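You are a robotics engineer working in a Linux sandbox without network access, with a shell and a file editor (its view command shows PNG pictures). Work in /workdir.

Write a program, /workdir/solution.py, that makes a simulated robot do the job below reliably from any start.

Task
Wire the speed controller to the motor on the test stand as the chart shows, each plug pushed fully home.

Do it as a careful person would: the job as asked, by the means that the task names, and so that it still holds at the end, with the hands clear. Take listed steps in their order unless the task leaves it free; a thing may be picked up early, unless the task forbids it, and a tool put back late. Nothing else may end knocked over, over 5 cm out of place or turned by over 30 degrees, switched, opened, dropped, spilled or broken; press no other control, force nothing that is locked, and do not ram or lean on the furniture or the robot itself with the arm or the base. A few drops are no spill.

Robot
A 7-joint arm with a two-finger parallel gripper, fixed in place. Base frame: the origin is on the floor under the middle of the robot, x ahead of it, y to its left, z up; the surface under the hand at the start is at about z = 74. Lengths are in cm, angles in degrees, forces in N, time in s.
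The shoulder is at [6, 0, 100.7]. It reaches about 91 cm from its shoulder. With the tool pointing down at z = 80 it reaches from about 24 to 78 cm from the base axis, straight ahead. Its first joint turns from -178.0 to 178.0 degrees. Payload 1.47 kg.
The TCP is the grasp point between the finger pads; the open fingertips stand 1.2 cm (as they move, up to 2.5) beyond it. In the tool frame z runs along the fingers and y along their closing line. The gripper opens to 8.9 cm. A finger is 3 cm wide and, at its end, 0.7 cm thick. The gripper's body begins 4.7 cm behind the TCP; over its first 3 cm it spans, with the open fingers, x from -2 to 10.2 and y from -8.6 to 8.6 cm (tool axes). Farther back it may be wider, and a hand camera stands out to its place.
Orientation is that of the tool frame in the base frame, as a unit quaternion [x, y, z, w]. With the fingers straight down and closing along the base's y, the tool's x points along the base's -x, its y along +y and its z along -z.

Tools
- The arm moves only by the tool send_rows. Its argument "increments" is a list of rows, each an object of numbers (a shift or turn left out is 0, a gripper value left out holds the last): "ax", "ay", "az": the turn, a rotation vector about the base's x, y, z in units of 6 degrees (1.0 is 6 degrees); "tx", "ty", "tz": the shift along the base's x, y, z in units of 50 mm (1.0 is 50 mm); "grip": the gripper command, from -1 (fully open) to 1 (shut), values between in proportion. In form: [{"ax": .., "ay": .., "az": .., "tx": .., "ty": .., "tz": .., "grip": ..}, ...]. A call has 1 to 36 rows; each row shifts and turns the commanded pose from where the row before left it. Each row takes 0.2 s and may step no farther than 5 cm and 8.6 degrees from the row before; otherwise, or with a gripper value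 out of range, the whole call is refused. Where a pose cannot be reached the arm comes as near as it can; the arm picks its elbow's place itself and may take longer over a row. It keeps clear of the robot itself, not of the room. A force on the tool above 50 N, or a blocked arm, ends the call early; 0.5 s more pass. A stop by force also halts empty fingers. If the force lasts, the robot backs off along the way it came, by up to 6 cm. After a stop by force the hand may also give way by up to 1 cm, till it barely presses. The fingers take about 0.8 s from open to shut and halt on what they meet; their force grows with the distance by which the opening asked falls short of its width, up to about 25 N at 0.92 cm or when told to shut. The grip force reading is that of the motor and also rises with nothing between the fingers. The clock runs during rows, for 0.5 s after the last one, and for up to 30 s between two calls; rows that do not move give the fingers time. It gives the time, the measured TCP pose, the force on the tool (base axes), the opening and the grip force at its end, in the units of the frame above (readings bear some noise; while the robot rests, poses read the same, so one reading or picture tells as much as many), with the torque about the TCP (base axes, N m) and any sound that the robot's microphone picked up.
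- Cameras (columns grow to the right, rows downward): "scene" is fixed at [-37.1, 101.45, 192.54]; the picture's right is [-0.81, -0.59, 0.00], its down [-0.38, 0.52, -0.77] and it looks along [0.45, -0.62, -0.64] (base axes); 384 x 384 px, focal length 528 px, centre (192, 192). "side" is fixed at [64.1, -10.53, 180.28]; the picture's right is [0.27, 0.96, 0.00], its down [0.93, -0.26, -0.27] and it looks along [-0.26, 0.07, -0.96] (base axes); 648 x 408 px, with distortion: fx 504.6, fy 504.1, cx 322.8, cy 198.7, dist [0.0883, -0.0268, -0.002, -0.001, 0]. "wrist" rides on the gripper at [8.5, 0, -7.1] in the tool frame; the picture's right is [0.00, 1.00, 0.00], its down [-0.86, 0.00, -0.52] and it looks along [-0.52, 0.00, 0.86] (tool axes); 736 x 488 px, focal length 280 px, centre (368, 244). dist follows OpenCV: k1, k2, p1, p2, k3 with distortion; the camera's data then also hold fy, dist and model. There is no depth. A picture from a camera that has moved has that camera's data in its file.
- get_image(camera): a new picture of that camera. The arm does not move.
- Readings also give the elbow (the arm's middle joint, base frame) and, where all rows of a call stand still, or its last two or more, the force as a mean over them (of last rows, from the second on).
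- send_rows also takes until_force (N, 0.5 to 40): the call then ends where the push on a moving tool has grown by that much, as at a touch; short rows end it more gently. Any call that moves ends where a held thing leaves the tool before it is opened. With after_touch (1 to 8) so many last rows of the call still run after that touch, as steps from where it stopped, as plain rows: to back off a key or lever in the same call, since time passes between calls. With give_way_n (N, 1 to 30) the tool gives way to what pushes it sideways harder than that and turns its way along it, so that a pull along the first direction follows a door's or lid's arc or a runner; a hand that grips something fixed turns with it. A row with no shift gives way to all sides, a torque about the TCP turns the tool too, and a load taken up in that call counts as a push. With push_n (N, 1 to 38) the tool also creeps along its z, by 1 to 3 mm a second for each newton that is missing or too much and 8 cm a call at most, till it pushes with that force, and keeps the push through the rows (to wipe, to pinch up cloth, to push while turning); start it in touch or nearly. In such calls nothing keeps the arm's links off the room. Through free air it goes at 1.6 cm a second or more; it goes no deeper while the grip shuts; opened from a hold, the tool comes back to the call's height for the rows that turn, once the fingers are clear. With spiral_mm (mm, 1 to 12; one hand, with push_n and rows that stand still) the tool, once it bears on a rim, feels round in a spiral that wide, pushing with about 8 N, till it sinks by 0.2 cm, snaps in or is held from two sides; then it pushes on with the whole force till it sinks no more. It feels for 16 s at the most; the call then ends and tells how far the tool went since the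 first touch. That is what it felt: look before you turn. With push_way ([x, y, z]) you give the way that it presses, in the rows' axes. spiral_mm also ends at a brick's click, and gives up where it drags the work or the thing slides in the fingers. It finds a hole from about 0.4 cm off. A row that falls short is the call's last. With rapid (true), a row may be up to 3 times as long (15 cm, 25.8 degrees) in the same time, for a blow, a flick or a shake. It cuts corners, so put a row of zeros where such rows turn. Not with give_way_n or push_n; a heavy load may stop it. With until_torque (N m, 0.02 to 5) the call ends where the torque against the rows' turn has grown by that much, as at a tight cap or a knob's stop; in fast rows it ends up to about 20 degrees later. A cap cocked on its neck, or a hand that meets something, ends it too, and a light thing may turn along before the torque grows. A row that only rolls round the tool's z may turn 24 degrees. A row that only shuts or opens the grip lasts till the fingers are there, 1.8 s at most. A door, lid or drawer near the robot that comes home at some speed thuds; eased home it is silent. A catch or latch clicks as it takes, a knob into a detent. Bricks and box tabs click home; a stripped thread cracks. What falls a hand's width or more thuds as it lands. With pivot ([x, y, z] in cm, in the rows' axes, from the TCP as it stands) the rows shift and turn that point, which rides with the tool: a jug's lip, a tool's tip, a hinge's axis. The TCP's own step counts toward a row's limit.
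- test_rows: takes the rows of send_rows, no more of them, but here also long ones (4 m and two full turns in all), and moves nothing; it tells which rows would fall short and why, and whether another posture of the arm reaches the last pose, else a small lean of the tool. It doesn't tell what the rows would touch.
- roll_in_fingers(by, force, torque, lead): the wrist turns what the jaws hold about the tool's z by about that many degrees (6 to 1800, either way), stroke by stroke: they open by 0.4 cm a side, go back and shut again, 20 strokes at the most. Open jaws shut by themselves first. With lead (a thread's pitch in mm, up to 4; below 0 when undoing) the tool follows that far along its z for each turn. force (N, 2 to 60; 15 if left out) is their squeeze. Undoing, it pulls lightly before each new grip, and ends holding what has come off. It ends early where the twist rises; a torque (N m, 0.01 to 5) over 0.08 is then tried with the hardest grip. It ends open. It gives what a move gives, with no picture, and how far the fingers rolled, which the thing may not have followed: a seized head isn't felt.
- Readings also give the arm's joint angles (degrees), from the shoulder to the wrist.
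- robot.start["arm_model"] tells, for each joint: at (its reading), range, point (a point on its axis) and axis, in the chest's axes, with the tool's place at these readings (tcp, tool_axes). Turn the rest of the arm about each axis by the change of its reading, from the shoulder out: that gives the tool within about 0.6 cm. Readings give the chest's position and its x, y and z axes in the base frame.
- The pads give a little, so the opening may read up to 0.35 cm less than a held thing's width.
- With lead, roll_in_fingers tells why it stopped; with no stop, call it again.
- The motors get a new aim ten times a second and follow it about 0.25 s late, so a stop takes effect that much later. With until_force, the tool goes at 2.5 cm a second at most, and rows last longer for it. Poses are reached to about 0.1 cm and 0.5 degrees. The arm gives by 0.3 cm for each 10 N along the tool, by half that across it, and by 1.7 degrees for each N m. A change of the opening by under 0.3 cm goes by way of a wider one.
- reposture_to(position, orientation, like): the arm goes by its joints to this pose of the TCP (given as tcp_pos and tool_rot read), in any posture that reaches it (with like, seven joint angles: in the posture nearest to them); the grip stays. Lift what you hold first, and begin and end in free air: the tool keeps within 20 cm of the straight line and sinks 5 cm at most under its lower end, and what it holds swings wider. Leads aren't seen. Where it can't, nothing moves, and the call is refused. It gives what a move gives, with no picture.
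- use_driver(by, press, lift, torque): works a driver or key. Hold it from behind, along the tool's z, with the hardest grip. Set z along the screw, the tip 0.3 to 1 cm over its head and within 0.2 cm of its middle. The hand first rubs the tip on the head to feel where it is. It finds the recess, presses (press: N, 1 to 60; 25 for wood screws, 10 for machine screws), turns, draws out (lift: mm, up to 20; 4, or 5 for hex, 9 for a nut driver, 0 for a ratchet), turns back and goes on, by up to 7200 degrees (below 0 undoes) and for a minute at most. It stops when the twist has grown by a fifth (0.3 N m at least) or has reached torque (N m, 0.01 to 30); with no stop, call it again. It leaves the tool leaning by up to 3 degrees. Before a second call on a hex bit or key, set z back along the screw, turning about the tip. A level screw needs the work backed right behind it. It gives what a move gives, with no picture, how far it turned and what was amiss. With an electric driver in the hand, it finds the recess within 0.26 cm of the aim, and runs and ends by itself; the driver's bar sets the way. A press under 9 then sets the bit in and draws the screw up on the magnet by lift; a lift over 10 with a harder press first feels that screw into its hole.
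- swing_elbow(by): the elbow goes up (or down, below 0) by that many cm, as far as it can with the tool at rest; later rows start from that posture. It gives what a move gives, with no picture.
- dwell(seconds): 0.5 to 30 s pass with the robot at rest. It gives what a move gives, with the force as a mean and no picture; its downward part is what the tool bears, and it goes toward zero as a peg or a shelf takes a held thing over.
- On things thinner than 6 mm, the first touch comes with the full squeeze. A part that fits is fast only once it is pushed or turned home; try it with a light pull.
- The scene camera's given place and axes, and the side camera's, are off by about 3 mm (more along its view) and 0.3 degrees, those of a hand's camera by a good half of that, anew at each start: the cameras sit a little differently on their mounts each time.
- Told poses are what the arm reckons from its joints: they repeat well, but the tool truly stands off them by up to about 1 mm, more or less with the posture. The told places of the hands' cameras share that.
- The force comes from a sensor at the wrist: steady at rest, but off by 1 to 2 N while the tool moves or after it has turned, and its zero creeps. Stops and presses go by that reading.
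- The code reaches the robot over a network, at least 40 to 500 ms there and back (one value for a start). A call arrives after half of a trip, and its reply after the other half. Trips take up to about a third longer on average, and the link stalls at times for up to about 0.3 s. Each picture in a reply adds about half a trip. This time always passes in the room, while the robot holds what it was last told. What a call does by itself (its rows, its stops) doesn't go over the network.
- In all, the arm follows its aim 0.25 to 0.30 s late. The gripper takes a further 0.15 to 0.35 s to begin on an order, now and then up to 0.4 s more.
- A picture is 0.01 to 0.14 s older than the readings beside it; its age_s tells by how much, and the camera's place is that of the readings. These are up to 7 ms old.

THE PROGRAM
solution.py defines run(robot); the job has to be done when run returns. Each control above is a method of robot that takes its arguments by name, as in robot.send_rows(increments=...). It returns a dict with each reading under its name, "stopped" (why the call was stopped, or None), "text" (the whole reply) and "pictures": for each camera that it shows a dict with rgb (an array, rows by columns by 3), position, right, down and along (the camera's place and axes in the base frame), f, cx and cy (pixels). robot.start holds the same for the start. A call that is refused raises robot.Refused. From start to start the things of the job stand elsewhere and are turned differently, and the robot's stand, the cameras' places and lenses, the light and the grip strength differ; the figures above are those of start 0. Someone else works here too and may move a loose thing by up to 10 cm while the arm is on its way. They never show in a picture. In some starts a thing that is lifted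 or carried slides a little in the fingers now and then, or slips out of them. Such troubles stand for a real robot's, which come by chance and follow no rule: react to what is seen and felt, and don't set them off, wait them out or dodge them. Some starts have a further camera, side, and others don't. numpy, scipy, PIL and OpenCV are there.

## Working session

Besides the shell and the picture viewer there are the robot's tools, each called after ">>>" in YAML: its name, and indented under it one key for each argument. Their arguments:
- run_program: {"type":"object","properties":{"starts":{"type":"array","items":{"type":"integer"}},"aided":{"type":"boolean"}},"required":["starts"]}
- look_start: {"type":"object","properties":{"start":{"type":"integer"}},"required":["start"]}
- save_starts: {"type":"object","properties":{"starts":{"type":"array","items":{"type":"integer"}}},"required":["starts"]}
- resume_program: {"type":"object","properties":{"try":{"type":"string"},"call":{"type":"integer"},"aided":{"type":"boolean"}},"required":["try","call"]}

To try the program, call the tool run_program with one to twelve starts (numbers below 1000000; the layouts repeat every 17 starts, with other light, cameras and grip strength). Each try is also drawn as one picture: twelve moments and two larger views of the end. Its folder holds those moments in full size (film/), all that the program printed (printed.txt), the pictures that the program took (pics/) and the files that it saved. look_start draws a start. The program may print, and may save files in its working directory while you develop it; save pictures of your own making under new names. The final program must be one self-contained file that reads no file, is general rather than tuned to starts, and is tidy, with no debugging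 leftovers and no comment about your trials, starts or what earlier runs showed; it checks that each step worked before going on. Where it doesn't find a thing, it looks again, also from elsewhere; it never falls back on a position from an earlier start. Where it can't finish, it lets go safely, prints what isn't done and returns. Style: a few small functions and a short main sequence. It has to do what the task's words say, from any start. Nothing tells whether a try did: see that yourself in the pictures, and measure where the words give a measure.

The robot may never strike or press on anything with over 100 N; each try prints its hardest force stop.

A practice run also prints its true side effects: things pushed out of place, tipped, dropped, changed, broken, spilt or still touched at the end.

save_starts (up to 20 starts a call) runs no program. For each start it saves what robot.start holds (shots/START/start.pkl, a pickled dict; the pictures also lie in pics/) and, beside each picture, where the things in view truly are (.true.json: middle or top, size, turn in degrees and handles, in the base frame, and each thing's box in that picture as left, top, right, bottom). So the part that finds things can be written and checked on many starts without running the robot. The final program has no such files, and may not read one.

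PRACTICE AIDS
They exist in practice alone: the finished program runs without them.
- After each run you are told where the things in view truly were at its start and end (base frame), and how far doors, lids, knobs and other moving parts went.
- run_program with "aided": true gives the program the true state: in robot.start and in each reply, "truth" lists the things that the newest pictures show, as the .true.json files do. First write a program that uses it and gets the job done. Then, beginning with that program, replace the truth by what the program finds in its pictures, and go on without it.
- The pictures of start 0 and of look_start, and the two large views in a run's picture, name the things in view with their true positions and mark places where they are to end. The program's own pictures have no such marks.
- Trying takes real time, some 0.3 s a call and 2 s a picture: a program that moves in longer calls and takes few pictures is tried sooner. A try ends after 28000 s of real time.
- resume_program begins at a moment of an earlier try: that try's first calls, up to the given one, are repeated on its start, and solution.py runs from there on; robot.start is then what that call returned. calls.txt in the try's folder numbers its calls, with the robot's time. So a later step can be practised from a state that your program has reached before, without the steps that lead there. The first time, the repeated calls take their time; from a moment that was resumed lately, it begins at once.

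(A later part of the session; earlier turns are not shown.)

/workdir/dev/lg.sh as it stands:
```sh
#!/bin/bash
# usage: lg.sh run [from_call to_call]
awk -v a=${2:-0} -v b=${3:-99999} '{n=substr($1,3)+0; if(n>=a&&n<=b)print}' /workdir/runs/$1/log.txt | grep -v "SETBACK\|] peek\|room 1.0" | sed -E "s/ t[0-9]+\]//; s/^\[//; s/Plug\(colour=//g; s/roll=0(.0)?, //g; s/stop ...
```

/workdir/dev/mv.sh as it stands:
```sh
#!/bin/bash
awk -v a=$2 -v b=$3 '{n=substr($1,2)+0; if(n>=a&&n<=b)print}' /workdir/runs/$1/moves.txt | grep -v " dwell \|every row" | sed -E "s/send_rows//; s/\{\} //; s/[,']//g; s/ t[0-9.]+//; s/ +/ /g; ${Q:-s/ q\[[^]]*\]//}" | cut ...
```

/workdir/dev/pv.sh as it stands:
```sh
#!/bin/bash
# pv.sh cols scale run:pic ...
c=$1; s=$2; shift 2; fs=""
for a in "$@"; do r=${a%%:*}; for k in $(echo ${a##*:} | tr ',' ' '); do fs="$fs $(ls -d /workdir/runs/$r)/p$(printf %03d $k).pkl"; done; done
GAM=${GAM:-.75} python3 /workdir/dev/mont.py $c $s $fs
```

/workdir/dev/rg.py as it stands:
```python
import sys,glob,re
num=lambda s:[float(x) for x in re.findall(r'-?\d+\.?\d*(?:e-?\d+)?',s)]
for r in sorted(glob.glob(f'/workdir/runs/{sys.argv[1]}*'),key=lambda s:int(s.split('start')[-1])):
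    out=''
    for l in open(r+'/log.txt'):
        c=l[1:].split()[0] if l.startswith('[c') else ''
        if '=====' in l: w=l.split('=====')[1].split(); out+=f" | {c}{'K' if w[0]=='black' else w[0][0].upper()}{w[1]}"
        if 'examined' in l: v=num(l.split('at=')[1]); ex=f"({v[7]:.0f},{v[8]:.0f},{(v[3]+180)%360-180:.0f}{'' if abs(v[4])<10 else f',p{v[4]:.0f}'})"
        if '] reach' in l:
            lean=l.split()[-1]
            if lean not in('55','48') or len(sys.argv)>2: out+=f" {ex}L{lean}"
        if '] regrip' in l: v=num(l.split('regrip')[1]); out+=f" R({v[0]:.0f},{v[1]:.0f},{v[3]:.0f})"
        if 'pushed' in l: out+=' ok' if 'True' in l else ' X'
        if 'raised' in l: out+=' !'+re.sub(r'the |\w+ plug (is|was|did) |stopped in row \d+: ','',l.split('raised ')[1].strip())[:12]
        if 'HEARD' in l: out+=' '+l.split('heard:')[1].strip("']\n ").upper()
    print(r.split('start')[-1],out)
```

>>> run_program:
  starts: [52,53,55,56,57,58,62,64,66,67,70,75]
  aided: true

```text
start 52: the program ran to its end; ended at 3493 s after 1790 calls; force stops 0; side effects: none; picture: runs/024_start52/film.png
truly, at the start (base frame, cm): motor lead middle [43.3, -17.8, 76.9]; bullet plug middle [32.3, -17.3, 74.5], turned -81.0 degrees; bullet plug middle [33.0, -21.5, 74.6], turned -81.0 degrees; motor lead middle [50.7, 34.0, 74.3]; bullet plug middle [41.7, 41.8, 74.5], turned -121.0 degrees; bullet plug middle [39.6, 38.2, 74.5], turned -121.0 degrees; motor lead middle [47.0, -35.8, 74.3]; bullet plug middle [35.1, -35.7, 74.5], turned -80.0 degrees; bullet plug middle [35.8, -39.8, 74.5], turned -80.0 degrees; sensor lead middle [53.7, 18.9, 74.3]; sensor plug middle [43.9, 25.7, 74.5], turned -114.0 degrees; sensor plug middle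 [42.2, 21.9, 74.5], turned -114.0 degrees; wiring chart middle [65.0, -11.3, 87.3], turned -89.0 degrees
truly, at the end (base frame, cm): motor lead middle [41.7, -0.3, 81.3]; bullet plug middle [41.1, 11.9, 77.8], turned -62.0 degrees; bullet plug middle [41.1, -12.3, 77.8], turned 178.0 degrees; motor lead middle [40.6, -3.6, 81.1]; bullet plug middle [41.1, -15.6, 77.7], turned 166.0 degrees; bullet plug middle [41.1, 8.6, 77.7], turned -90.0 degrees; motor lead middle [39.2, -8.5, 78.6]; bullet plug middle [41.1, -18.9, 77.7], turned -92.0 degrees; bullet plug middle [41.1, 5.4, 78.0], turned -7.0 degrees; sensor lead middle [36.7, 4.2, 79.0]; sensor plug middle [41.3, 3.0, 78.4], turned 159.0 degrees; sensor plug middle [38.4, 20.0, 74.5], turned -7.0 degrees; wiring chart middle [65.0, -11.3, 87.3], turned -89.0 degrees
Not done: the black lead is not fully home in the motor's socket sensor.
Not done: the black lead is not fully home in the controller's socket sensor.
pics 280 setbacks 24

start 53: the program ran to its end; ended at 890 s after 464 calls; force stops 0; side effects: none; picture: runs/024_start53/film.png
truly, at the start (base frame, cm): motor lead middle [42.1, -23.5, 74.4]; bullet plug middle [33.1, -18.1, 74.5], turned -61.0 degrees; bullet plug middle [35.2, -21.8, 74.5], turned -61.0 degrees; motor lead middle [43.1, 18.9, 74.5]; bullet plug middle [32.3, 23.7, 74.5], turned -104.0 degrees; bullet plug middle [31.3, 19.6, 74.5], turned -104.0 degrees; motor lead middle [52.3, -42.8, 74.3]; bullet plug middle [40.6, -40.6, 74.5], turned -90.0 degrees; bullet plug middle [40.5, -44.8, 74.5], turned -90.0 degrees; sensor lead middle [55.3, 33.7, 74.3]; sensor plug middle [44.1, 29.6, 74.5], turned -59.0 degrees; sensor plug middle [46.2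, 25.9, 74.5], turned -59.0 degrees; wiring chart middle [75.1, -9.9, 87.3], turned -104.0 degrees
truly, at the end (base frame, cm): motor lead middle [45.2, -1.9, 80.3]; bullet plug middle [46.1, 11.9, 77.8], turned -60.0 degrees; bullet plug middle [46.1, -12.3, 77.7], turned -91.0 degrees; motor lead middle [44.4, -1.6, 80.4]; bullet plug middle [46.1, -15.6, 77.7], turned 165.0 degrees; bullet plug middle [46.1, 8.6, 77.8], turned -90.0 degrees; motor lead middle [43.9, -8.8, 81.2]; bullet plug middle [46.1, -18.9, 77.8], turned -91.0 degrees; bullet plug middle [46.1, 5.3, 77.8], turned 15.0 degrees; sensor lead middle [43.4, -7.9, 78.9]; sensor plug middle [46.1, -9.0, 77.8], turned -180.0 degrees; sensor plug middle [46.1, 2.0, 77.8], turned -180.0 degrees; wiring chart middle [75.1, -9.9, 87.3], turned -104.0 degrees
pics 72 setbacks 1

start 55: the program ran to its end; ended at 1016 s after 406 calls; force stops 0; side effects: none; picture: runs/024_start55/film.png
truly, at the start (base frame, cm): motor lead middle [44.1, -42.4, 74.6]; bullet plug middle [38.4, -32.5, 74.5], turned -97.0 degrees; bullet plug middle [37.9, -36.7, 74.6], turned -97.0 degrees; motor lead middle [45.0, 24.9, 74.3]; bullet plug middle [33.1, 25.5, 74.5], turned -83.0 degrees; bullet plug middle [33.6, 21.3, 74.5], turned -83.0 degrees; motor lead middle [44.6, -44.8, 74.3]; bullet plug middle [33.4, -48.8, 74.5], turned -60.0 degrees; bullet plug middle [35.4, -52.5, 74.5], turned -60.0 degrees; sensor lead middle [57.4, 5.8, 74.3]; sensor plug middle [45.9, 9.0, 74.5], turned -96.0 degrees; sensor plug middle [45.5, 4.9, 74.5], turned -96.0 degrees
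truly, at the end (base frame, cm): motor lead middle [43.6, -16.2, 79.7]; bullet plug middle [46.1, -27.3, 77.7], turned -91.0 degrees; bullet plug middle [46.1, -3.1, 77.7], turned -90.0 degrees; motor lead middle [44.7, -15.9, 81.9]; bullet plug middle [46.1, -30.7, 77.7], turned 165.0 degrees; bullet plug middle [46.1, -6.4, 77.7], turned -105.0 degrees; motor lead middle [43.3, -24.0, 82.2]; bullet plug middle [46.1, -33.9, 77.9], turned -94.0 degrees; bullet plug middle [46.1, -9.7, 77.7], turned 0.0 degrees; sensor lead middle [40.5, -18.6, 78.8]; sensor plug middle [46.1, -24.0, 77.8], turned 179.0 degrees; sensor plug middle [46.1, -12.9, 77.8], turned -180.0 degrees; wiring chart middle [76.4, -18.3, 87.3], turned -94.0 degrees
pics 65 setbacks 0

start 56: the program ran to its end; ended at 1369 s after 574 calls; force stops 0; side effects: none; picture: runs/024_start56/film.png
truly, at the start (base frame, cm): motor lead middle [57.5, -32.9, 74.3]; bullet plug middle [47.2, -26.6, 74.5], turned -111.0 degrees; bullet plug middle [45.7, -30.5, 74.5], turned -111.0 degrees; motor lead middle [56.5, 37.5, 74.3]; bullet plug middle [44.6, 38.4, 74.5], turned -85.0 degrees; bullet plug middle [45.0, 34.3, 74.5], turned -85.0 degrees; motor lead middle [66.8, -39.8, 74.4]; bullet plug middle [56.9, -33.0, 74.6], turned -114.0 degrees; bullet plug middle [55.2, -36.9, 74.5], turned -114.0 degrees; sensor lead middle [63.7, 31.3, 74.3]; sensor plug middle [51.8, 32.2, 74.5], turned -84.0 degrees; sensor plug middle [52.2, 28.0, 74.5], turned -84.0 degrees
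truly, at the end (base frame, cm): motor lead middle [60.5, 2.2, 79.8]; bullet plug middle [61.1, -7.4, 77.7], turned -90.0 degrees; bullet plug middle [61.1, 16.9, 77.7], turned 30.0 degrees; motor lead middle [60.9, 4.7, 81.0]; bullet plug middle [61.2, -10.7, 77.8], turned 165.0 degrees; bullet plug middle [61.1, 13.7, 77.7], turned -90.0 degrees; motor lead middle [60.0, -3.7, 80.3]; bullet plug middle [61.1, -13.9, 77.7], turned -90.0 degrees; bullet plug middle [61.1, 10.3, 77.7], turned 15.0 degrees; sensor lead middle [58.6, -1.1, 78.2]; sensor plug middle [61.1, -4.0, 77.8], turned 180.0 degrees; sensor plug middle [61.2, 7.0, 77.8], turned -1.0 degrees; wiring chart middle [91.3, 2.1, 87.3], turned -80.0 degrees
pics 87 setbacks 3

start 57: the program ran to its end; ended at 1535 s after 656 calls; force stops 0; side effects: none; picture: runs/024_start57/film.png
truly, at the start (base frame, cm): motor lead middle [41.2, -27.7, 74.4]; bullet plug middle [31.7, -22.5, 74.5], turned -61.0 degrees; bullet plug middle [33.8, -26.2, 74.5], turned -61.0 degrees; motor lead middle [41.8, 30.8, 74.3]; bullet plug middle [30.2, 33.6, 74.5], turned -94.0 degrees; bullet plug middle [29.9, 29.5, 74.5], turned -94.0 degrees; motor lead middle [56.9, -41.2, 74.3]; bullet plug middle [45.5, -44.8, 74.5], turned -62.0 degrees; bullet plug middle [47.4, -48.6, 74.5], turned -62.0 degrees; sensor lead middle [42.5, 15.6, 74.3]; sensor plug middle [31.3, 11.7, 74.5], turned -61.0 degrees; sensor plug middle [33.3, 8.0, 74.5], turned -61.0 degrees
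truly, at the end (base frame, cm): motor lead middle [44.5, -6.0, 79.8]; bullet plug middle [46.1, -17.3, 77.7], turned -90.0 degrees; bullet plug middle [46.1, 6.9, 77.7], turned -75.0 degrees; motor lead middle [45.6, -6.5, 80.8]; bullet plug middle [46.1, -20.6, 77.7], turned 166.0 degrees; bullet plug middle [46.1, 3.6, 77.7], turned -90.0 degrees; motor lead middle [46.2, -11.7, 82.2]; bullet plug middle [46.1, -23.9, 77.7], turned -90.0 degrees; bullet plug middle [46.1, 0.3, 77.7], turned 164.0 degrees; sensor lead middle [52.1, -8.7, 84.6]; sensor plug middle [46.1, -14.0, 77.8], turned 1.0 degrees; sensor plug middle [46.1, -3.0, 77.8], turned 2.0 degrees; wiring chart middle [73.7, -10.2, 87.3], turned -77.0 degrees
pics 98 setbacks 7

start 58: the program ran to its end; ended at 811 s after 385 calls; force stops 0; side effects: none; picture: runs/024_start58/film.png
truly, at the start (base frame, cm): motor lead middle [56.0, -32.7, 74.6]; bullet plug middle [43.8, -33.9, 74.6], turned -59.0 degrees; bullet plug middle [46.0, -37.5, 74.5], turned -59.0 degrees; motor lead middle [53.2, 16.6, 74.3]; bullet plug middle [44.6, 24.8, 74.5], turned -123.0 degrees; bullet plug middle [42.3, 21.3, 74.5], turned -123.0 degrees; motor lead middle [45.0, -42.5, 74.3]; bullet plug middle [34.2, -37.4, 74.5], turned -105.0 degrees; bullet plug middle [33.1, -41.4, 74.5], turned -105.0 degrees; sensor lead middle [51.9, 2.8, 76.4]; sensor plug middle [41.1, 6.5, 74.5], turned -94.0 degrees; sensor plug middle [40.8, 2.3, 74.5], turned -94.0 degrees
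truly, at the end (base frame, cm): motor lead middle [51.2, -10.3, 84.0]; bullet plug middle [51.1, -22.3, 77.7], turned -90.0 degrees; bullet plug middle [51.2, 2.0, 77.8], turned -77.0 degrees; motor lead middle [49.8, -11.0, 81.6]; bullet plug middle [51.1, -25.6, 77.7], turned 167.0 degrees; bullet plug middle [51.1, -1.4, 77.8], turned -105.0 degrees; motor lead middle [48.2, -18.8, 82.8]; bullet plug middle [51.1, -28.9, 77.8], turned -93.0 degrees; bullet plug middle [51.1, -4.7, 77.8], turned -1.0 degrees; sensor lead middle [46.9, -14.8, 79.0]; sensor plug middle [51.1, -19.0, 77.8], turned 180.0 degrees; sensor plug middle [51.1, -8.0, 77.8], turned -1.0 degrees
pics 61 setbacks 0

start 62: the program ran to its end; ended at 1213 s after 504 calls; force stops 0; side effects: none; picture: runs/024_start62/film.png
truly, at the start (base frame, cm): motor lead middle [61.6, -47.2, 74.3]; bullet plug middle [50.4, -43.1, 74.5], turned -100.0 degrees; bullet plug middle [49.7, -47.3, 74.6], turned -100.0 degrees; motor lead middle [51.9, 22.6, 74.3]; bullet plug middle [41.7, 28.8, 74.5], turned -111.0 degrees; bullet plug middle [40.2, 24.9, 74.5], turned -111.0 degrees; motor lead middle [46.1, -48.7, 74.3]; bullet plug middle [34.3, -50.7, 74.5], turned -70.0 degrees; bullet plug middle [35.8, -54.6, 74.5], turned -70.0 degrees; sensor lead middle [44.5, 5.8, 74.3]; sensor plug middle [35.1, 5.1, 74.5], turned -110.0 degrees; sensor plug middle [33.7, 1.2, 74.5], turned -110.0 degrees
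truly, at the end (base frame, cm): motor lead middle [53.2, -9.9, 81.6]; bullet plug middle [51.2, 2.0, 77.8], turned -165.0 degrees; bullet plug middle [51.1, -22.3, 77.7], turned 90.0 degrees; motor lead middle [51.3, -11.4, 81.0]; bullet plug middle [51.1, -25.6, 77.8], turned 164.0 degrees; bullet plug middle [51.1, -1.3, 77.7], turned -105.0 degrees; motor lead middle [50.9, -18.8, 80.4]; bullet plug middle [51.1, -28.9, 77.7], turned -90.0 degrees; bullet plug middle [51.1, -4.7, 77.7], turned 0.0 degrees; sensor lead middle [57.5, -15.6, 81.7]; sensor plug middle [51.1, -19.0, 77.8], turned -180.0 degrees; sensor plug middle [51.1, -8.0, 77.8], turned 180.0 degrees; wiring chart middle [80.4, -16.1, 87.3], turned -91.0 degrees
pics 78 setbacks 1

start 64: the program ran to its end; ended at 897 s after 440 calls; force stops 0; side effects: none; picture: runs/024_start64/film.png
truly, at the start (base frame, cm): motor lead middle [51.2, -20.2, 74.3]; bullet plug middle [40.3, -16.3, 74.5], turned -62.0 degrees; bullet plug middle [42.3, -20.1, 74.5], turned -62.0 degrees; motor lead middle [47.7, 33.5, 74.3]; bullet plug middle [36.8, 34.2, 74.5], turned -102.0 degrees; bullet plug middle [36.0, 30.1, 74.5], turned -102.0 degrees; motor lead middle [64.3, -40.6, 74.3]; bullet plug middle [52.6, -38.3, 74.5], turned -91.0 degrees; bullet plug middle [52.5, -42.5, 74.5], turned -91.0 degrees; sensor lead middle [57.6, 24.6, 74.3]; sensor plug middle [47.8, 30.7, 74.5], turned -121.0 degrees; sensor plug middle [45.7, 27.1, 74.5], turned -121.0 degrees
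truly, at the end (base frame, cm): motor lead middle [50.3, 4.0, 79.0]; bullet plug middle [51.1, -7.3, 77.7], turned -90.0 degrees; bullet plug middle [51.1, 17.0, 77.8], turned -56.0 degrees; motor lead middle [49.6, 3.0, 79.2]; bullet plug middle [51.1, -10.6, 77.7], turned 165.0 degrees; bullet plug middle [51.1, 13.7, 77.8], turned -90.0 degrees; motor lead middle [50.2, -3.8, 80.5]; bullet plug middle [51.1, -13.9, 77.7], turned -90.0 degrees; bullet plug middle [51.1, 10.4, 77.8], turned 14.0 degrees; sensor lead middle [55.4, 0.4, 87.5]; sensor plug middle [51.1, -4.0, 77.8], turned -180.0 degrees; sensor plug middle [51.2, 7.1, 77.8], turned 179.0 degrees; wiring chart middle [80.6, 1.2, 87.3], turned -93.0 degrees
pics 72 setbacks 1

start 66: the program ran to its end; ended at 999 s after 467 calls; force stops 0; side effects: none; picture: runs/024_start66/film.png
truly, at the start (base frame, cm): motor lead middle [58.0, -42.4, 74.3]; bullet plug middle [47.7, -36.4, 74.5], turned -87.0 degrees; bullet plug middle [48.0, -40.6, 74.5], turned -87.0 degrees; motor lead middle [55.3, 21.5, 74.3]; bullet plug middle [43.4, 22.4, 74.5], turned -84.0 degrees; bullet plug middle [43.8, 18.3, 74.5], turned -84.0 degrees; motor lead middle [52.1, -58.9, 74.3]; bullet plug middle [40.6, -55.4, 74.5], turned -97.0 degrees; bullet plug middle [40.1, -59.6, 74.5], turned -97.0 degrees; sensor lead middle [65.5, 16.1, 74.3]; sensor plug middle [53.6, 14.9, 74.5], turned -74.0 degrees; sensor plug middle [54.8, 10.9, 74.5], turned -74.0 degrees
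truly, at the end (base frame, cm): motor lead middle [56.1, -15.7, 80.5]; bullet plug middle [56.1, -27.3, 77.8], turned -91.0 degrees; bullet plug middle [56.1, -3.1, 77.8], turned 14.0 degrees; motor lead middle [54.5, -16.5, 80.7]; bullet plug middle [56.0, -30.7, 77.9], turned 166.0 degrees; bullet plug middle [56.1, -6.4, 77.8], turned -104.0 degrees; motor lead middle [55.5, -24.5, 80.2]; bullet plug middle [56.1, -33.9, 77.7], turned -90.0 degrees; bullet plug middle [56.1, -9.8, 77.8], turned -1.0 degrees; sensor lead middle [51.6, -21.0, 77.8]; sensor plug middle [56.2, -24.1, 77.8], turned 180.0 degrees; sensor plug middle [56.1, -13.0, 77.8], turned -180.0 degrees; wiring chart middle [83.4, -15.9, 87.3], turned -94.0 degrees
pics 72 setbacks 1

start 67: the program ran to its end; ended at 893 s after 402 calls; force stops 0; side effects: none; picture: runs/024_start67/film.png
truly, at the start (base frame, cm): motor lead middle [52.5, -23.6, 74.3]; bullet plug middle [41.3, -20.6, 74.5], turned -57.0 degrees; bullet plug middle [43.6, -24.1, 74.5], turned -57.0 degrees; motor lead middle [61.6, 35.5, 74.3]; bullet plug middle [51.2, 41.2, 74.5], turned -109.0 degrees; bullet plug middle [49.8, 37.3, 74.5], turned -109.0 degrees; motor lead middle [49.0, -34.4, 74.3]; bullet plug middle [38.3, -39.7, 74.5], turned -54.0 degrees; bullet plug middle [40.7, -43.1, 74.5], turned -54.0 degrees; sensor lead middle [69.0, 28.8, 74.3]; sensor plug middle [57.1, 28.5, 74.5], turned -78.0 degrees; sensor plug middle [58.0, 24.4, 74.5], turned -77.0 degrees
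truly, at the end (base frame, cm): motor lead middle [54.2, -1.3, 79.6]; bullet plug middle [56.1, -12.3, 77.7], turned -90.0 degrees; bullet plug middle [56.1, 11.9, 77.7], turned -59.0 degrees; motor lead middle [54.3, -1.4, 81.3]; bullet plug middle [56.1, -15.6, 77.7], turned 165.0 degrees; bullet plug middle [56.1, 8.6, 77.7], turned -90.0 degrees; motor lead middle [54.9, -8.6, 81.0]; bullet plug middle [56.1, -19.0, 77.7], turned -90.0 degrees; bullet plug middle [56.1, 5.3, 77.7], turned 15.0 degrees; sensor lead middle [51.2, -6.1, 78.2]; sensor plug middle [56.2, -9.0, 77.8], turned 179.0 degrees; sensor plug middle [56.1, 2.0, 77.8], turned -179.0 degrees; wiring chart middle [82.7, -6.4, 87.3], turned -97.0 degrees
pics 65 setbacks 0

start 70: the program ran to its end; ended at 1156 s after 544 calls; force stops 0; side effects: none; picture: runs/024_start70/film.png
truly, at the start (base frame, cm): motor lead middle [42.1, -23.5, 74.4]; bullet plug middle [33.1, -18.1, 74.5], turned -61.0 degrees; bullet plug middle [35.2, -21.8, 74.5], turned -61.0 degrees; motor lead middle [43.1, 18.9, 74.5]; bullet plug middle [32.3, 23.7, 74.5], turned -104.0 degrees; bullet plug middle [31.3, 19.6, 74.5], turned -104.0 degrees; motor lead middle [52.3, -42.8, 74.3]; bullet plug middle [40.6, -40.6, 74.5], turned -90.0 degrees; bullet plug middle [40.5, -44.8, 74.5], turned -90.0 degrees; sensor lead middle [55.3, 33.7, 74.3]; sensor plug middle [44.1, 29.6, 74.5], turned -59.0 degrees; sensor plug middle [46.2, 25.9, 74.5], turned -59.0 degrees; wiring chart middle [75.1, -9.9, 87.3], turned -104.0 degrees
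truly, at the end (base frame, cm): motor lead middle [44.7, -1.3, 79.2]; bullet plug middle [46.1, -12.3, 77.7], turned -90.0 degrees; bullet plug middle [46.1, 11.9, 77.7], turned -60.0 degrees; motor lead middle [45.6, -0.8, 80.7]; bullet plug middle [46.1, -15.6, 77.7], turned 165.0 degrees; bullet plug middle [46.1, 8.7, 77.7], turned -90.0 degrees; motor lead middle [45.3, -8.3, 80.3]; bullet plug middle [46.1, -18.9, 77.7], turned -90.0 degrees; bullet plug middle [46.1, 5.3, 77.7], turned 15.0 degrees; sensor lead middle [44.2, -7.6, 78.5]; sensor plug middle [46.2, -9.1, 77.8], turned -179.0 degrees; sensor plug middle [46.1, 2.0, 77.8], turned 1.0 degrees; wiring chart middle [75.1, -9.9, 87.3], turned -104.0 degrees
pics 87 setbacks 1

start 75: the program ran to its end; ended at 945 s after 437 calls; force stops 0; side effects: none; picture: runs/024_start75/film.png
truly, at the start (base frame, cm): motor lead middle [56.0, -32.7, 74.6]; bullet plug middle [43.8, -33.9, 74.6], turned -59.0 degrees; bullet plug middle [46.0, -37.5, 74.5], turned -59.0 degrees; motor lead middle [53.2, 16.6, 74.3]; bullet plug middle [44.6, 24.8, 74.5], turned -123.0 degrees; bullet plug middle [42.3, 21.3, 74.5], turned -123.0 degrees; motor lead middle [45.0, -42.5, 74.3]; bullet plug middle [34.2, -37.4, 74.5], turned -105.0 degrees; bullet plug middle [33.1, -41.4, 74.5], turned -105.0 degrees; sensor lead middle [51.9, 2.8, 76.4]; sensor plug middle [41.1, 6.5, 74.5], turned -94.0 degrees; sensor plug middle [40.8, 2.3, 74.5], turned -94.0 degrees
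truly, at the end (base frame, cm): motor lead middle [49.3, -10.2, 80.4]; bullet plug middle [51.1, -22.3, 77.7], turned -90.0 degrees; bullet plug middle [51.2, 1.9, 77.8], turned 16.0 degrees; motor lead middle [50.4, -10.8, 81.1]; bullet plug middle [51.1, -25.7, 77.7], turned 165.0 degrees; bullet plug middle [51.1, -1.4, 77.7], turned -105.0 degrees; motor lead middle [50.5, -18.9, 80.9]; bullet plug middle [51.1, -29.0, 77.7], turned -90.0 degrees; bullet plug middle [51.1, -4.7, 77.8], turned 0.0 degrees; sensor lead middle [46.9, -16.4, 78.6]; sensor plug middle [51.1, -19.0, 77.8], turned -180.0 degrees; sensor plug middle [51.1, -8.0, 77.8], turned -2.0 degrees
pics 67 setbacks 1
```

```bash
cd /workdir && cp -r src dev/src_v5 && python3 dev/rg.py 024 | sed -E 's/\| c[0-9]+([KBOY][12]) ok/\1/g; s/ \| c[0-9]+([KBOY][12]) \([^)]*\)L0 R\([^)]*\) ok/ \1r/g' | cut -c1-1250;  for s in 53 55 56 57 58 62 64 66 67 70 75; do echo -n "$s: "; grep -h " gap \| higher" runs/024_start$s/log.txt | awk '{if($4=="higher") printf "H%s>",substr($NF,1,1); else printf "%s ", $NF}'; echo; done
```

```text
52  !robot refuse K2r K1 | c133B2 (-8,-14,-170)L0 R(-16,-12,-150) !force on too !force on too R(-16,-12,-150) | c162B2 (5,-23,-115)L0 R(-12,-26,-120) !force on too !force on too R(-13,-24,-120) !force on too !force on too THUD | c193B2 (-8,-18,-166)L0 R(-13,-26,-165) !force on too !force on too R(-13,-26,-165) !force on too !force on too THUD | c223B2 !robot refuse !force on too !force on too R(-13,-24,-165) !force on too !force on too | c252B2 !robot refuse POP (-6,-9,9,p18)L0 !not in finge | c343B2 (-8,-15,-153,p28)L0 R(-16,-20,-150) !blue lead ma B2 | c416B1 POP ok | c477B1 !robot refuse (-6,-25,-134)L0 R(-16,-18,-150) X O2r O1 Y2 Y1 POP !something ke R(-11,0,90) | c748K2 (-11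,-0,106,p25)L0 | c848K2 (-13,-1,91)L0 R(-12,4,90) R(-14,-8,90) !not in finge | c884K2 X !not snap in R(-11,12,90) | c930K2 THUD !held thing l | c984K2 (-8,-5,170)L0 | c1067K2 !not in finge | c1098K2 (-8,-6,11,p-18)L0 !fingers came | c1182K2 (-8,-6,14)L0 | c1275K2 X !not snap in R(-11,6,90) | c1321K2 R(-13,-12,-105) R(-13,-16,-105) !black lead m | c1372K2 R(-5,-32,-90) R(-7,14,-90) !black lead m | c1446K2 !robot refuse (-9,12,-122,p16)L0 R(-12,16,-135) !black lead m | c1473K2 !not in finge | c1502K2 (-12,14,-143)L0 R(-8,18,-135) R(-12,6,-90) !black lead m |
53  K2 K1r | c127B2 (-13,-14,-153)L0 R(-16,-12,-150) X !not snap in R(-16,-4,-150) B2 B1 O2 O1 Y2 Y1
55  K2r K1 B2r B1r O2 O1 Y2 Y1
56  K2r | c77K1 X !not snap in R(-13,8,105) | c146K1 !not in finge | c184K1 X !not snap in R(-16,-2,135) K1 B2 B1 O2r O1 Y2 Y1
57  K2 | c72K1 (-13,4,176,p13)L0 R(-16,2,135) R(-14,8,105) !black lead m | c131K1 X !not snap in R(-16,4,150) | c176K1 !robot refuse !arm has no w R(-16,-2,135) | c214K1 !arm has no w !arm fell sho !robot refuse !robot refuse !arm fell sho | c223K1 !arm fell sho !robot refuse !robot refuse !arm fell sho | c228K1 !arm fell sho ok B2r B1r O2r | c420O1 !held thing l O1 POP !something ke R(-16,-20,-150) O1 Y2 Y1 !robot refuse
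58  K2 K1 B2r B1 O2 O1 Y2 Y1
62  K2 K1 B2r | c165B1 POP X !not snap in R(-16,-12,-150) B2r B1 O2 O1 Y2 Y1
64  K2r K1 B2r | c172B1 !not in finge B1 O2r | c292O1 X Y2 Y1
66  K2r K1 B2r B1 | c230O2 (-15,-37,173)L0 R(-14,-32,-150) !not in finge O2 O1 Y2 | c388Y1 X
67  K2r K1 B2 | c168B1 X O2 O1 Y2 Y1
70  K2 | c74K1 POP ok K1 B2r B1 O2 O1 POP !something ke R(-16,-20,-150) | c397O1 !arm fell sho !arm fell sho ok Y2 Y1
75  K2 K1 | c117B2 (-7,-20,-150)L0 R(-16,-16,-150) X !not snap in R(-16,-12,-150) R(-16,-8,-135) B2 B1 O2 O1 Y2 Y1
53: -0.25 HF>-0.15 0 HF>0.04 0.09 0.04 0.12 0.09 -0.27 HF>0.09 0 
55: 0 0 0.04 0.02 0.04 0.02 0.02 0.02 
56: -0.02 0 0 0.04 0.02 0.07 0.02 -0.5 HF>0 
57: 0 0.02 0.09 0.02 0.07 0.14 HF>0.27 0.07 0.07 0 
58: -0.32 HF>-0.27 0.02 0.02 0 0.04 -0.02 0.02 -0.02 
62: -0.27 HF>-0.12 0 0.02 HF>0.04 0.12 0.07 0.02 0 -0.70 HF>-0.07 
64: -0.32 HF>-0.02 0 0 0.09 0.02 HT>0.07 0.07 -0.82 HF>-0.42 
66: -0.40 HF>-0.22 -0.35 HF>-0.15 0 0.07 0.04 0.07 0.12 HT>0.07 0 
67: 0 0 0.04 HT>0.09 0.07 0.07 0.07 -0.90 HF>-0.42 
70: -0.07 -0.07 -0.27 HF>-0.10 0.04 0.07 0.07 0.14 HF>0.29 0.02 0.04 -0.32 HF>0.07 
75: -0.02 0 0.07 0.09 0.02 0 0.02 0 
```

```bash
cd /workdir && dev/mv.sh 024_start52 150 260 | grep "until_force: 8\|heard\|pic" | sed 's/stopped in row/STOP/; s/: the force.*//; s/{until_force: 8}//' | cut -c1-110; W=150 dev/lg.sh 024_start52 133 260 | grep "guesses\|unhook" | cut -c1-100
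```

```text
c154 13  [28.93 -16.26 91.45] F[4.2 0.3 -2.9] w1.12 STOP 7
c156 15  [31.61 -16.2 95.9] F[-0.2 0.6 -1.1] w1.12 STOP 3
c158 9  [25.05 -15.64 78.45] F[0.6 0.0 -0.5] w1.08 
c168 pic 26 [([26.1 -15.9 74.8] -68.0 69)]
c173 pic 27 [([45.7 -26.9 74.7] -25.0 90)]
c176 pic 28 [([45.7 -26.9 74.7] -25.0 90)]
c186 15  [32.03 -28.81 91.35] F[3.4 2.7 -2.5] w1.08 STOP 10
c188 14  [35.56 -25.1 98.42] F[3.6 2.6 -5.3] w1.08 STOP 4
c190 9  [31.62 -25.98 94.21] F[5.6 3.1 -4.1] w1.12 STOP 3
c191 8  [31.1 -25.69 93.85] F[6.4 4.4 -5.3] w1.12 STOP 4
c192 2 [31.17 -25.61 93.72] F[0.0 0.3 0.0] w2.08 [heard: thud] 
c198 pic 29 [([33.1 -22.0 74.8] -75.0 87)]
c203 pic 30 [([33.1 -22.0 74.8] -75.0 87)]
c206 pic 31 [([33.1 -22.0 74.8] -75.0 87)]
c216 13  [33.43 -22.24 91.41] F[4.2 0.5 -3.8] w1.08 STOP 6
c218 13  [34.33 -21.65 92.82] F[4.9 0.3 -5.8] w1.08 STOP 1
c220 9  [33.63 -22.46 92.2] F[6.4 0.8 -7.0] w1.08 STOP 2
c221 7  [33.25 -22.28 91.88] F[7.2 1.3 -6.9] w1.08 STOP 2
c222 2 [33.44 -22.17 91.73] F[-0.2 0.0 0.0] w2.08 [heard: thud] 
c227 pic 32 [([30.3 -18.0 74.9] -91.0 78)]
c231 pic 33 [([30.3 -18.0 74.9] -91.0 78)]
c234 pic 34 [([30.3 -18.0 74.9] -91.0 78)]
c244 pic 35 [([30.2 -17.9 74.8] -162.0 79)]
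c245 9  [32.19 -17.27 88.48] F[4.6 -1.5 -3.0] w1.12 STOP 5
c247 14  [33.89 -17.2 92.35] F[5.9 -1.4 -6.1] w1.12 STOP 2
c249 9  [33.14 -20.01 91.99] F[7.7 0.2 -6.3] w1.12 STOP 3
c250 5  [32.65 -19.93 91.94] F[7.6 0.0 -6.2] w1.12 STOP 1
c256 pic 36 []
c137 p23 guesses [[-7.6  -17.84] 189 0.78 [-8.28 -13.69] 190 0.76]
c154 p25 raised the force on the tool changed by as much as was asked; ; unhook
c168 p26 guesses [[4.93 -22.85] 245 0.75]
c186 p28 raised the force on the tool changed by as much as was asked; ; unhook
c198 p29 guesses [[-7.54 -18.3 ] 196 0.82 [-4.02 -7.16] 191 0.55]
c216 p31 raised the force on the tool changed by as much as was asked; ; unhook
c227 p32 guesses [[-10.38 -14.29] 205 0.79 [-4.02 -7.27] 186 0.57]
c245 p35 raised the force on the tool changed by as much as was asked; ; unhook
c256 p36 guesses [[-4.68 -8.47] 389 0.55]
```

```bash
cd /workdir && CROP=170,0,470,260 dev/pv.sh 3 1.7 024_start52:23,26,29,32,36,7; cp v/m.png v/m1.png; dev/pv.sh 2 1 024_start52:1,2,3,4
```

```text
(no output)
```

View /workdir/v/m1.png

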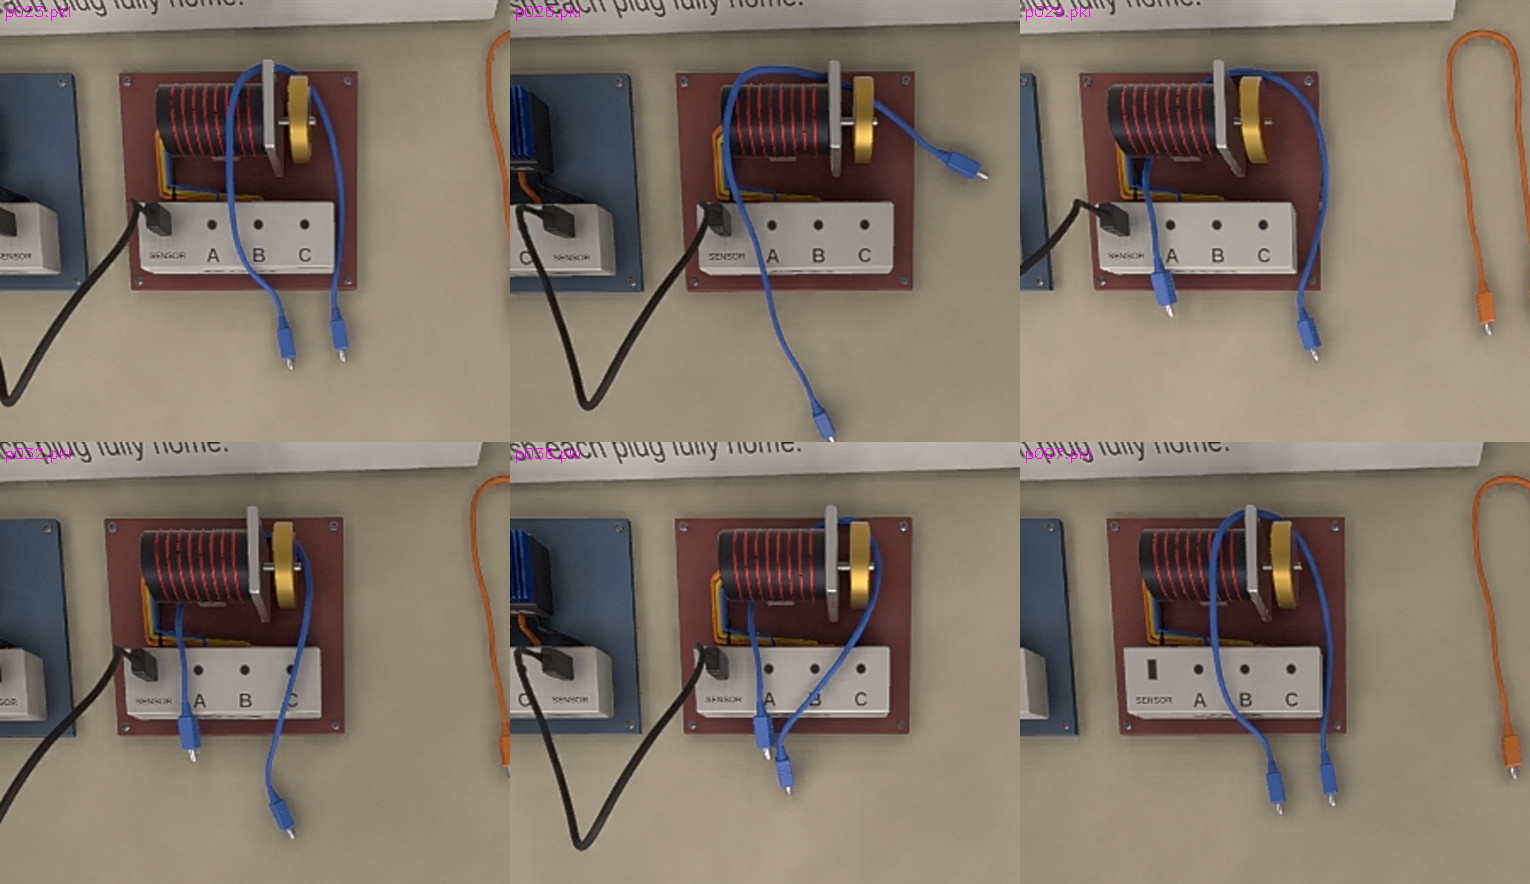

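View /workdir/v/m.png

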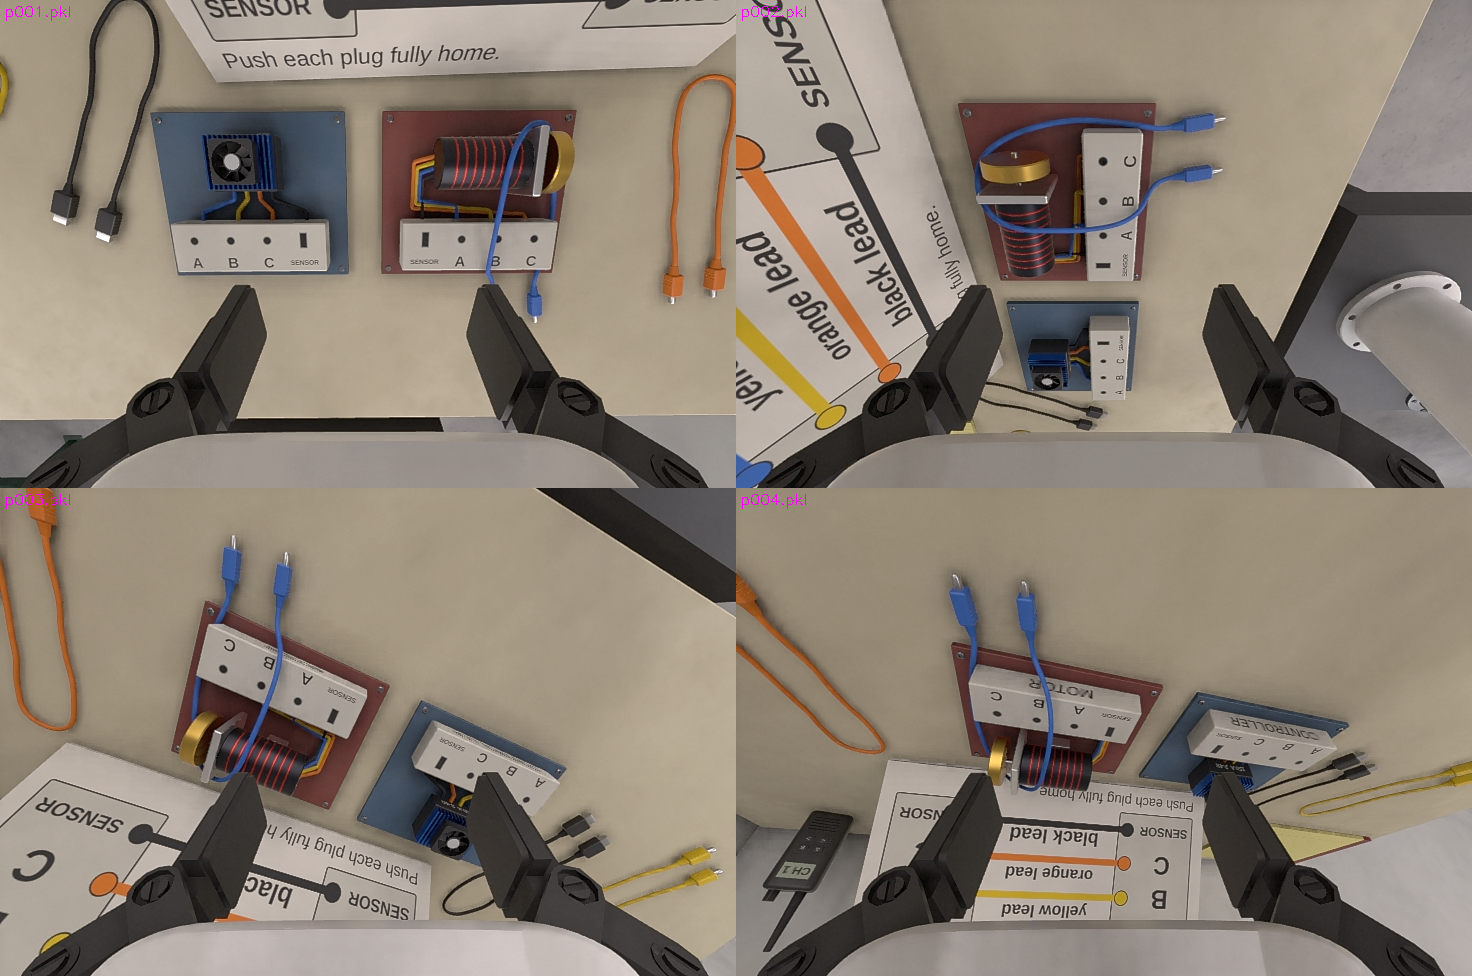

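```bash
cd /workdir && W=130 dev/lg.sh 024_start56 77 290 | cut -c1-130 | grep -v "crosses False$" | sed 's/^c[0-9]* //' | tr '\n' '|' | sed 's/=====/\n==/g'; echo; W=130 dev/lg.sh 024_start57 72 280 | cut -c1-130 | sed 's/^c[0-9]* //' | tr '\n' '|' | sed 's/=====/\n==/g'; echo;  Q='s/x/x/' dev/mv.sh 024_start57 160 232 | sed 's/F\[[^]]*\]//; s/stopped in.*/STOP/' | cut -c1-120 | grep -v "until_force: [139]"
```

```text
|p15 
== black 1|p16 guesses [[-15.42 3.68] 113 0.75 [-1.1  -18.29] 6 0.46]|p18 examined black  112.59 -4.83 roll=-27.14 0.78 [-15.2 3.5 0.67]|p18 reach 112.59 55|p18 shut 1.92 0.41|p19 in hand 1.39 0.15 1.92|p19 shut 1.92 0.49|p20 in hand 1.44 0.05 1.92|p20 shut 1.92 0.53|p21 in hand 1.25 0.07 1.92|p21 shut 1.92 0.51|p23 in hand 1.38 0.0 1.92|p23 heading 90.15 52.68|p23 rim [0.03 -0.02 -0.13]|p23 sank 0.04|p23 pushed controller sensor [0.6 -0.85 -0.4 ] False|p23 raised the black plug did not snap in|p23 regrip [-13. 8. 0.85] 105.15 15|p23 
== black 1|p24 guesses [[-13.03 7.99] 111 0.59]|p26 examined black  105.03 25.21 roll=82.11 0.62 [-12.9 8.13 1.23]|p26 reach 105.03 55|p26 shut 1.0 0.41|p27 in hand 1.30 -0.75 1.0|p27 shut 1.04 0.43|p28 in hand 1.42 -0.92 1.04|p28 shut 1.04 0.35|p29 in hand 1.44 -0.69 1.04|p29 raised the black plug is not in the fingers|p29 
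== black 1|p30 guesses [[-11.58 5.67] 121 0.80]|p32 examined black  118.73 -4.26 roll=-27.73 0.77 [-11.52 5.74 0.77]|p32 reach 118.73 48|p32 shut 1.96 0.39|p33 in hand 1.17 0.10 1.96|p33 shut 1.96 0.47|p34 in hand 1.17 0.07 1.96|p34 shut 1.96 0.46|p35 in hand 1.20 -0.04 1.96|p35 shut 1.96 0.47|p37 in hand 1.14 0.0 1.96|p37 heading 90.15 53.83|p37 rim [0.06 -0.01 -0.15]|p37 sank 0.0|p37 pushed controller sensor [-0.41 -0.15 -0.85] False|p37 raised the black plug did not snap in|p37 regrip [-16. -2. 0.85] 135.15 15|p37 
== black 1|p38 guesses [[-15.92 -2.43] 137 0.72]|p40 examined black  138.00 6.46 roll=92.24 0.71 [-15.53 -2.4 1.2 ]|p40 reach 138.00 55|p40 shut 1.0 0.48|p42 in hand 1.33 0.0 1.0|p42 heading 180.15 33.73|p42 rim [0.09 -0.02 -0.34]|p42 sank 0.14|
|p14 
== black 1|p15 guesses [[-12.59 3.63] 175 0.74 [16.19 16.65] 198 0.49]|p17 examined black  175.55 12.66 roll=85.89 0.78 [-12.53 4.07 1.11]|p17 reach 175.55 0|p17 crosses False|p17 regrip [-16. 2. 0.85] 135.13 15|p18 caged -0.87|p18 shut 0.99 0.16|p19 in hand 1.37 -0.77 0.99|p19 shut 0.99 0.17|p20 in hand 1.30 -0.89 0.99|p20 shut 0.99 0.19|p21 in hand 1.39 -1.19 0.99|p21 shut 0.99 0.08|p22 in hand 1.30 -1.09 0.99|p23 in hand 0.20 -0.29 0.99|p23 regrip [-14. 8. 0.85] 105.13 7|p23 raised the black lead may tip its plug up again|p23 
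== black 1|p24 guesses [[-12.74 6.81] 138 0.59]|p26 examined black  137.39 15.25 roll=84.73 0.72 [-12.48 6.72 1.2 ]|p26 reach 137.39 55|p26 shut 0.99 0.21|p27 in hand 1.47 -0.04 0.99; crosses False|p28 in hand 1.42 -0.02 0.99|p28 heading 175.13 18.24|p28 rim [-0.04 -0.01 0.91]|p28 sank 0.20|p28 pushed controller sensor [-0.04 -0.06 0.7 ] False|p28 raised the black plug did not snap in|p28 regrip [-16. 4. 0.85] 150.13 15|p28 
== black 1|p29 guesses [[-13.31 2.42] 160 0.75]|p29 raised the robot refused a move it found no way there; nothing moved|p31 examined black  161.28 24.49 roll=75.31 0.80 [-13.03 2.66 1.32]|p31 reach 161.28 55|p31 shut 0.99 0.33|p32 in hand 1.30 -0.09 0.99; crosses False|p33 in hand 1.20 -0.02 0.99|p33 raised the arm has no way to controller sensor|p33 regrip [-16. -2. 0.85] 135.13 7|p33 
== black 1|p33 raised the arm has no way there|p34 guesses [[-12.44 -2.12] 172 0.75]|p34 raised the arm fell short; raised the robot refused a move it found no way there; nothing moved; raised the robot refused|p34 raised the arm fell short; 
== black 1|p35 guesses [[-12.52 -2.11] 171 0.76]|p35 raised the arm fell short; raised the robot refused a move it found no way there; nothing moved; raised the robot refused|p35 raised the arm fell short; 
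== black 1|p36 guesses [[-12.5  -2.09] 171 0.76]|p36 raised the arm fell short|p38 examined black  174.78 21.13 roll=68.40 0.79 [-12.48 -1.81 1.38]|p38 reach -185.21 55|p38 shut 0.99 0.27|p39 in hand 1.29 -0.19 0.99|p39 shut 0.99 0.19|p40 in hand 1.43 -0.27 0.99|p40 shut 0.99 0.26|p41 in hand 1.42 -0.04 0.99; crosses False|p42 in hand 1.37 -0.02 0.99|p42 heading -174.86 18.50|p42 rim [0.04 0.03 0.06]|p42 sank 0.01|p42 pushed controller sensor [-0.02 0.03 -0.84] True|p43 gap controller sensor 0.02|p43 
== blue 2|
c161 1 [44.05 -2.66 82.59]  w0.99 q[-60 -7 51 172 -18 -23 -163] 
c164 24 {until_force: 21} [43.96 -2.76 82.03]  w0.99 q[-62 -5 55 172 -11 -24 -169] STOP
c165 12 [44.0 -2.73 84.34]  w0.99 q[-49 -12 34 170 -38 -19 -148] 
c167 5 {until_force: 8} [39.75 -2.33 95.59]  w0.99 q[-102 -39 69 127 -134 -67 -49] 
c168 test would fall short: row 4 5 (row 4: joint 1 6 at its end (1 is at the shoulder); short by 0.8 cm and 2.0 degrees
c169 test would fall short: row 4 5 6 7 8 9 10 11 12 13 14 (row 4: joint 1 6 at its end (1 is at the shoulder); short by
c170 test would fall short: row 5 6 7 8 9 10 11 12 13 14 15 (row 5: joint 1 6 at its end (1 is at the shoulder); short b
c172 14 {until_force: 8} [31.81 -5.55 78.53]  w0.99 q[-169 -67 134 99 -144 -94 -27] 
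c174 2 [31.82 -5.61 76.88]  w1.32 q[-169 -70 134 98 -143 -93 -27] 
c175 2 [31.82 -5.61 76.89]  w2.32 q[-169 -70 134 98 -143 -93 -27] 
c176 4 [31.81 -5.62 82.89]  w2.32 q[-169 -59 135 101 -150 -95 -24] 
c177 test would fall short: row 3 (row 3: joint 5 at its end (1 is at the shoulder); short by 3.7 cm and 14.0 degrees; a
c178 test would fall short: row 2 3 (row 2: joint 1 6 at its end (1 is at the shoulder); short by 6.8 cm and 0.0 degrees
c180 14 [37.9 -6.6 102.09]  w2.32 q[-72 -41 42 132 -150 -52 -8] 
c181 23 [32.17 -1.82 102.06]  w2.32 q[-89 -57 35 144 -128 -79 108] 
c182 2 [32.17 -1.77 102.1]  w8.88 q[-89 -57 35 144 -129 -79 108] 
c184 pic 29 [([32.6 -5.6 75.2] 27.0 64)]
c185 19 [32.56 -5.76 102.11]  w8.88 q[-70 -17 46 120 -168 -72 21] 
c185 reposture_to REFUSED it found no way there; nothing moved
c186 5 [28.62 -9.06 85.69]  w8.88 q[-38 6 11 134 -175 -51 20] 
c188 pic 30 [([32.6 -5.6 75.2] 27.0 64)]
c189 3 [36.5 -2.58 85.76]  w8.88 q[-26 14 16 122 -176 -53 38] 
c191 pic 31 [([32.6 -5.6 75.2] 27.0 64)]
c193 6 [33.18 -5.92 85.8]  w8.88 q[-10 28 -6 111 -176 -72 0] 
c194 2 [33.19 -5.9 85.79]  w2.52 q[-10 28 -6 111 -176 -72 0] 
c197 1 [33.67 -6.01 79.83]  w2.52 q[-1 38 -18 110 -168 -66 -7] 
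c199 2 [33.94 -6.2 77.96]  w0.99 q[1 41 -21 108 -165 -65 -10] 
c201 pic 32 [([32.6 -5.8 75.2] -20.0 65)]
c202 13 {until_force: 8} [32.08 -3.66 86.02]  w0.99 q[7 10 -36 133 -154 -55 32] 
c204 pic 33 [([31.9 -2.9 83.0] -80.0 55)]
c205 test "would fall short: row 5 (row 5: the arm cant take that pose from this posture; short by 1.7 cm and 6.0 degree
c206 test "would fall short: row 5 (row 5: the arm cant take that pose from this posture; short by 1.9 cm and 6.0 degree
c207 test would fall short: row 7 8 9 10 11 12 13 (row 7: joint 6 7 at its end (1 is at the shoulder); short by 1.0 cm a
c208 test would fall short: row 7 8 9 10 11 12 13 (row 7: joint 6 7 at its end (1 is at the shoulder); short by 1.0 cm a
c210 11 {until_force: 8} [31.42 -11.75 78.42]  w0.99 q[-17 61 -24 92 -156 -89 -10] 
c212 2 [31.45 -11.79 76.8]  w1.32 q[-18 63 -24 91 -155 -88 -11] 
c213 2 [31.45 -11.79 76.8]  w2.32 q[-18 63 -24 91 -155 -88 -11] 
c214 4 [31.36 -11.78 82.77]  w2.32 q[-16 55 -26 96 -157 -92 -10] 
c215 test would fall short: row 3 (row 3: joint 5 at its end (1 is at the shoulder); short by 3.2 cm and 12.0 degrees; a
c216 test would fall short: row 2 3 (row 2: joint 5 6 at its end (1 is at the shoulder); short by 4.0 cm and 0.0 degrees
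c217 test would fall short: row 3 (row 3: joint 5 at its end (1 is at the shoulder); short by 1.1 cm and 6.0 degrees; an
c218 20 [32.22 -5.85 102.21]  w2.32 q[-37 -32 8 137 -161 -56 143] 
c219 2 [32.24 -5.84 102.2]  w8.83 q[-37 -32 8 137 -161 -56 143] 
c221 pic 34 [([33.3 -10.2 75.2] 39.0 64)]
c222 23 [32.43 -8.62 102.01]  w8.83 q[-124 -72 49 129 -130 -95 175] 
c222 reposture_to REFUSED it found no way there; nothing moved
c222 reposture_to REFUSED it found no way there; nothing moved
c223 4 [32.35 -8.66 102.67]  w8.83 q[-124 -71 49 128 -131 -95 175] 
c224 12 [32.07 -5.76 102.09]  w8.83 q[-92 -48 34 142 -132 -75 103] 
c226 pic 35 [([33.3 -10.2 75.2] 39.0 64)]
c227 23 [32.47 -8.58 102.07]  w8.83 q[-124 -71 50 129 -130 -95 175] 
c227 reposture_to REFUSED it found no way there; nothing moved
c227 reposture_to REFUSED it found no way there; nothing moved
c228 4 [32.35 -8.68 102.75]  w8.83 q[-124 -71 49 128 -131 -95 175] 
c229 12 [32.08 -5.81 102.17]  w8.83 q[-91 -48 34 142 -132 -74 104] 
c231 pic 36 [([33.3 -10.2 75.2] 39.0 64)]
c232 23 [32.46 -8.55 101.95]  w8.83 q[-124 -72 49 129 -130 -94 175] 
```

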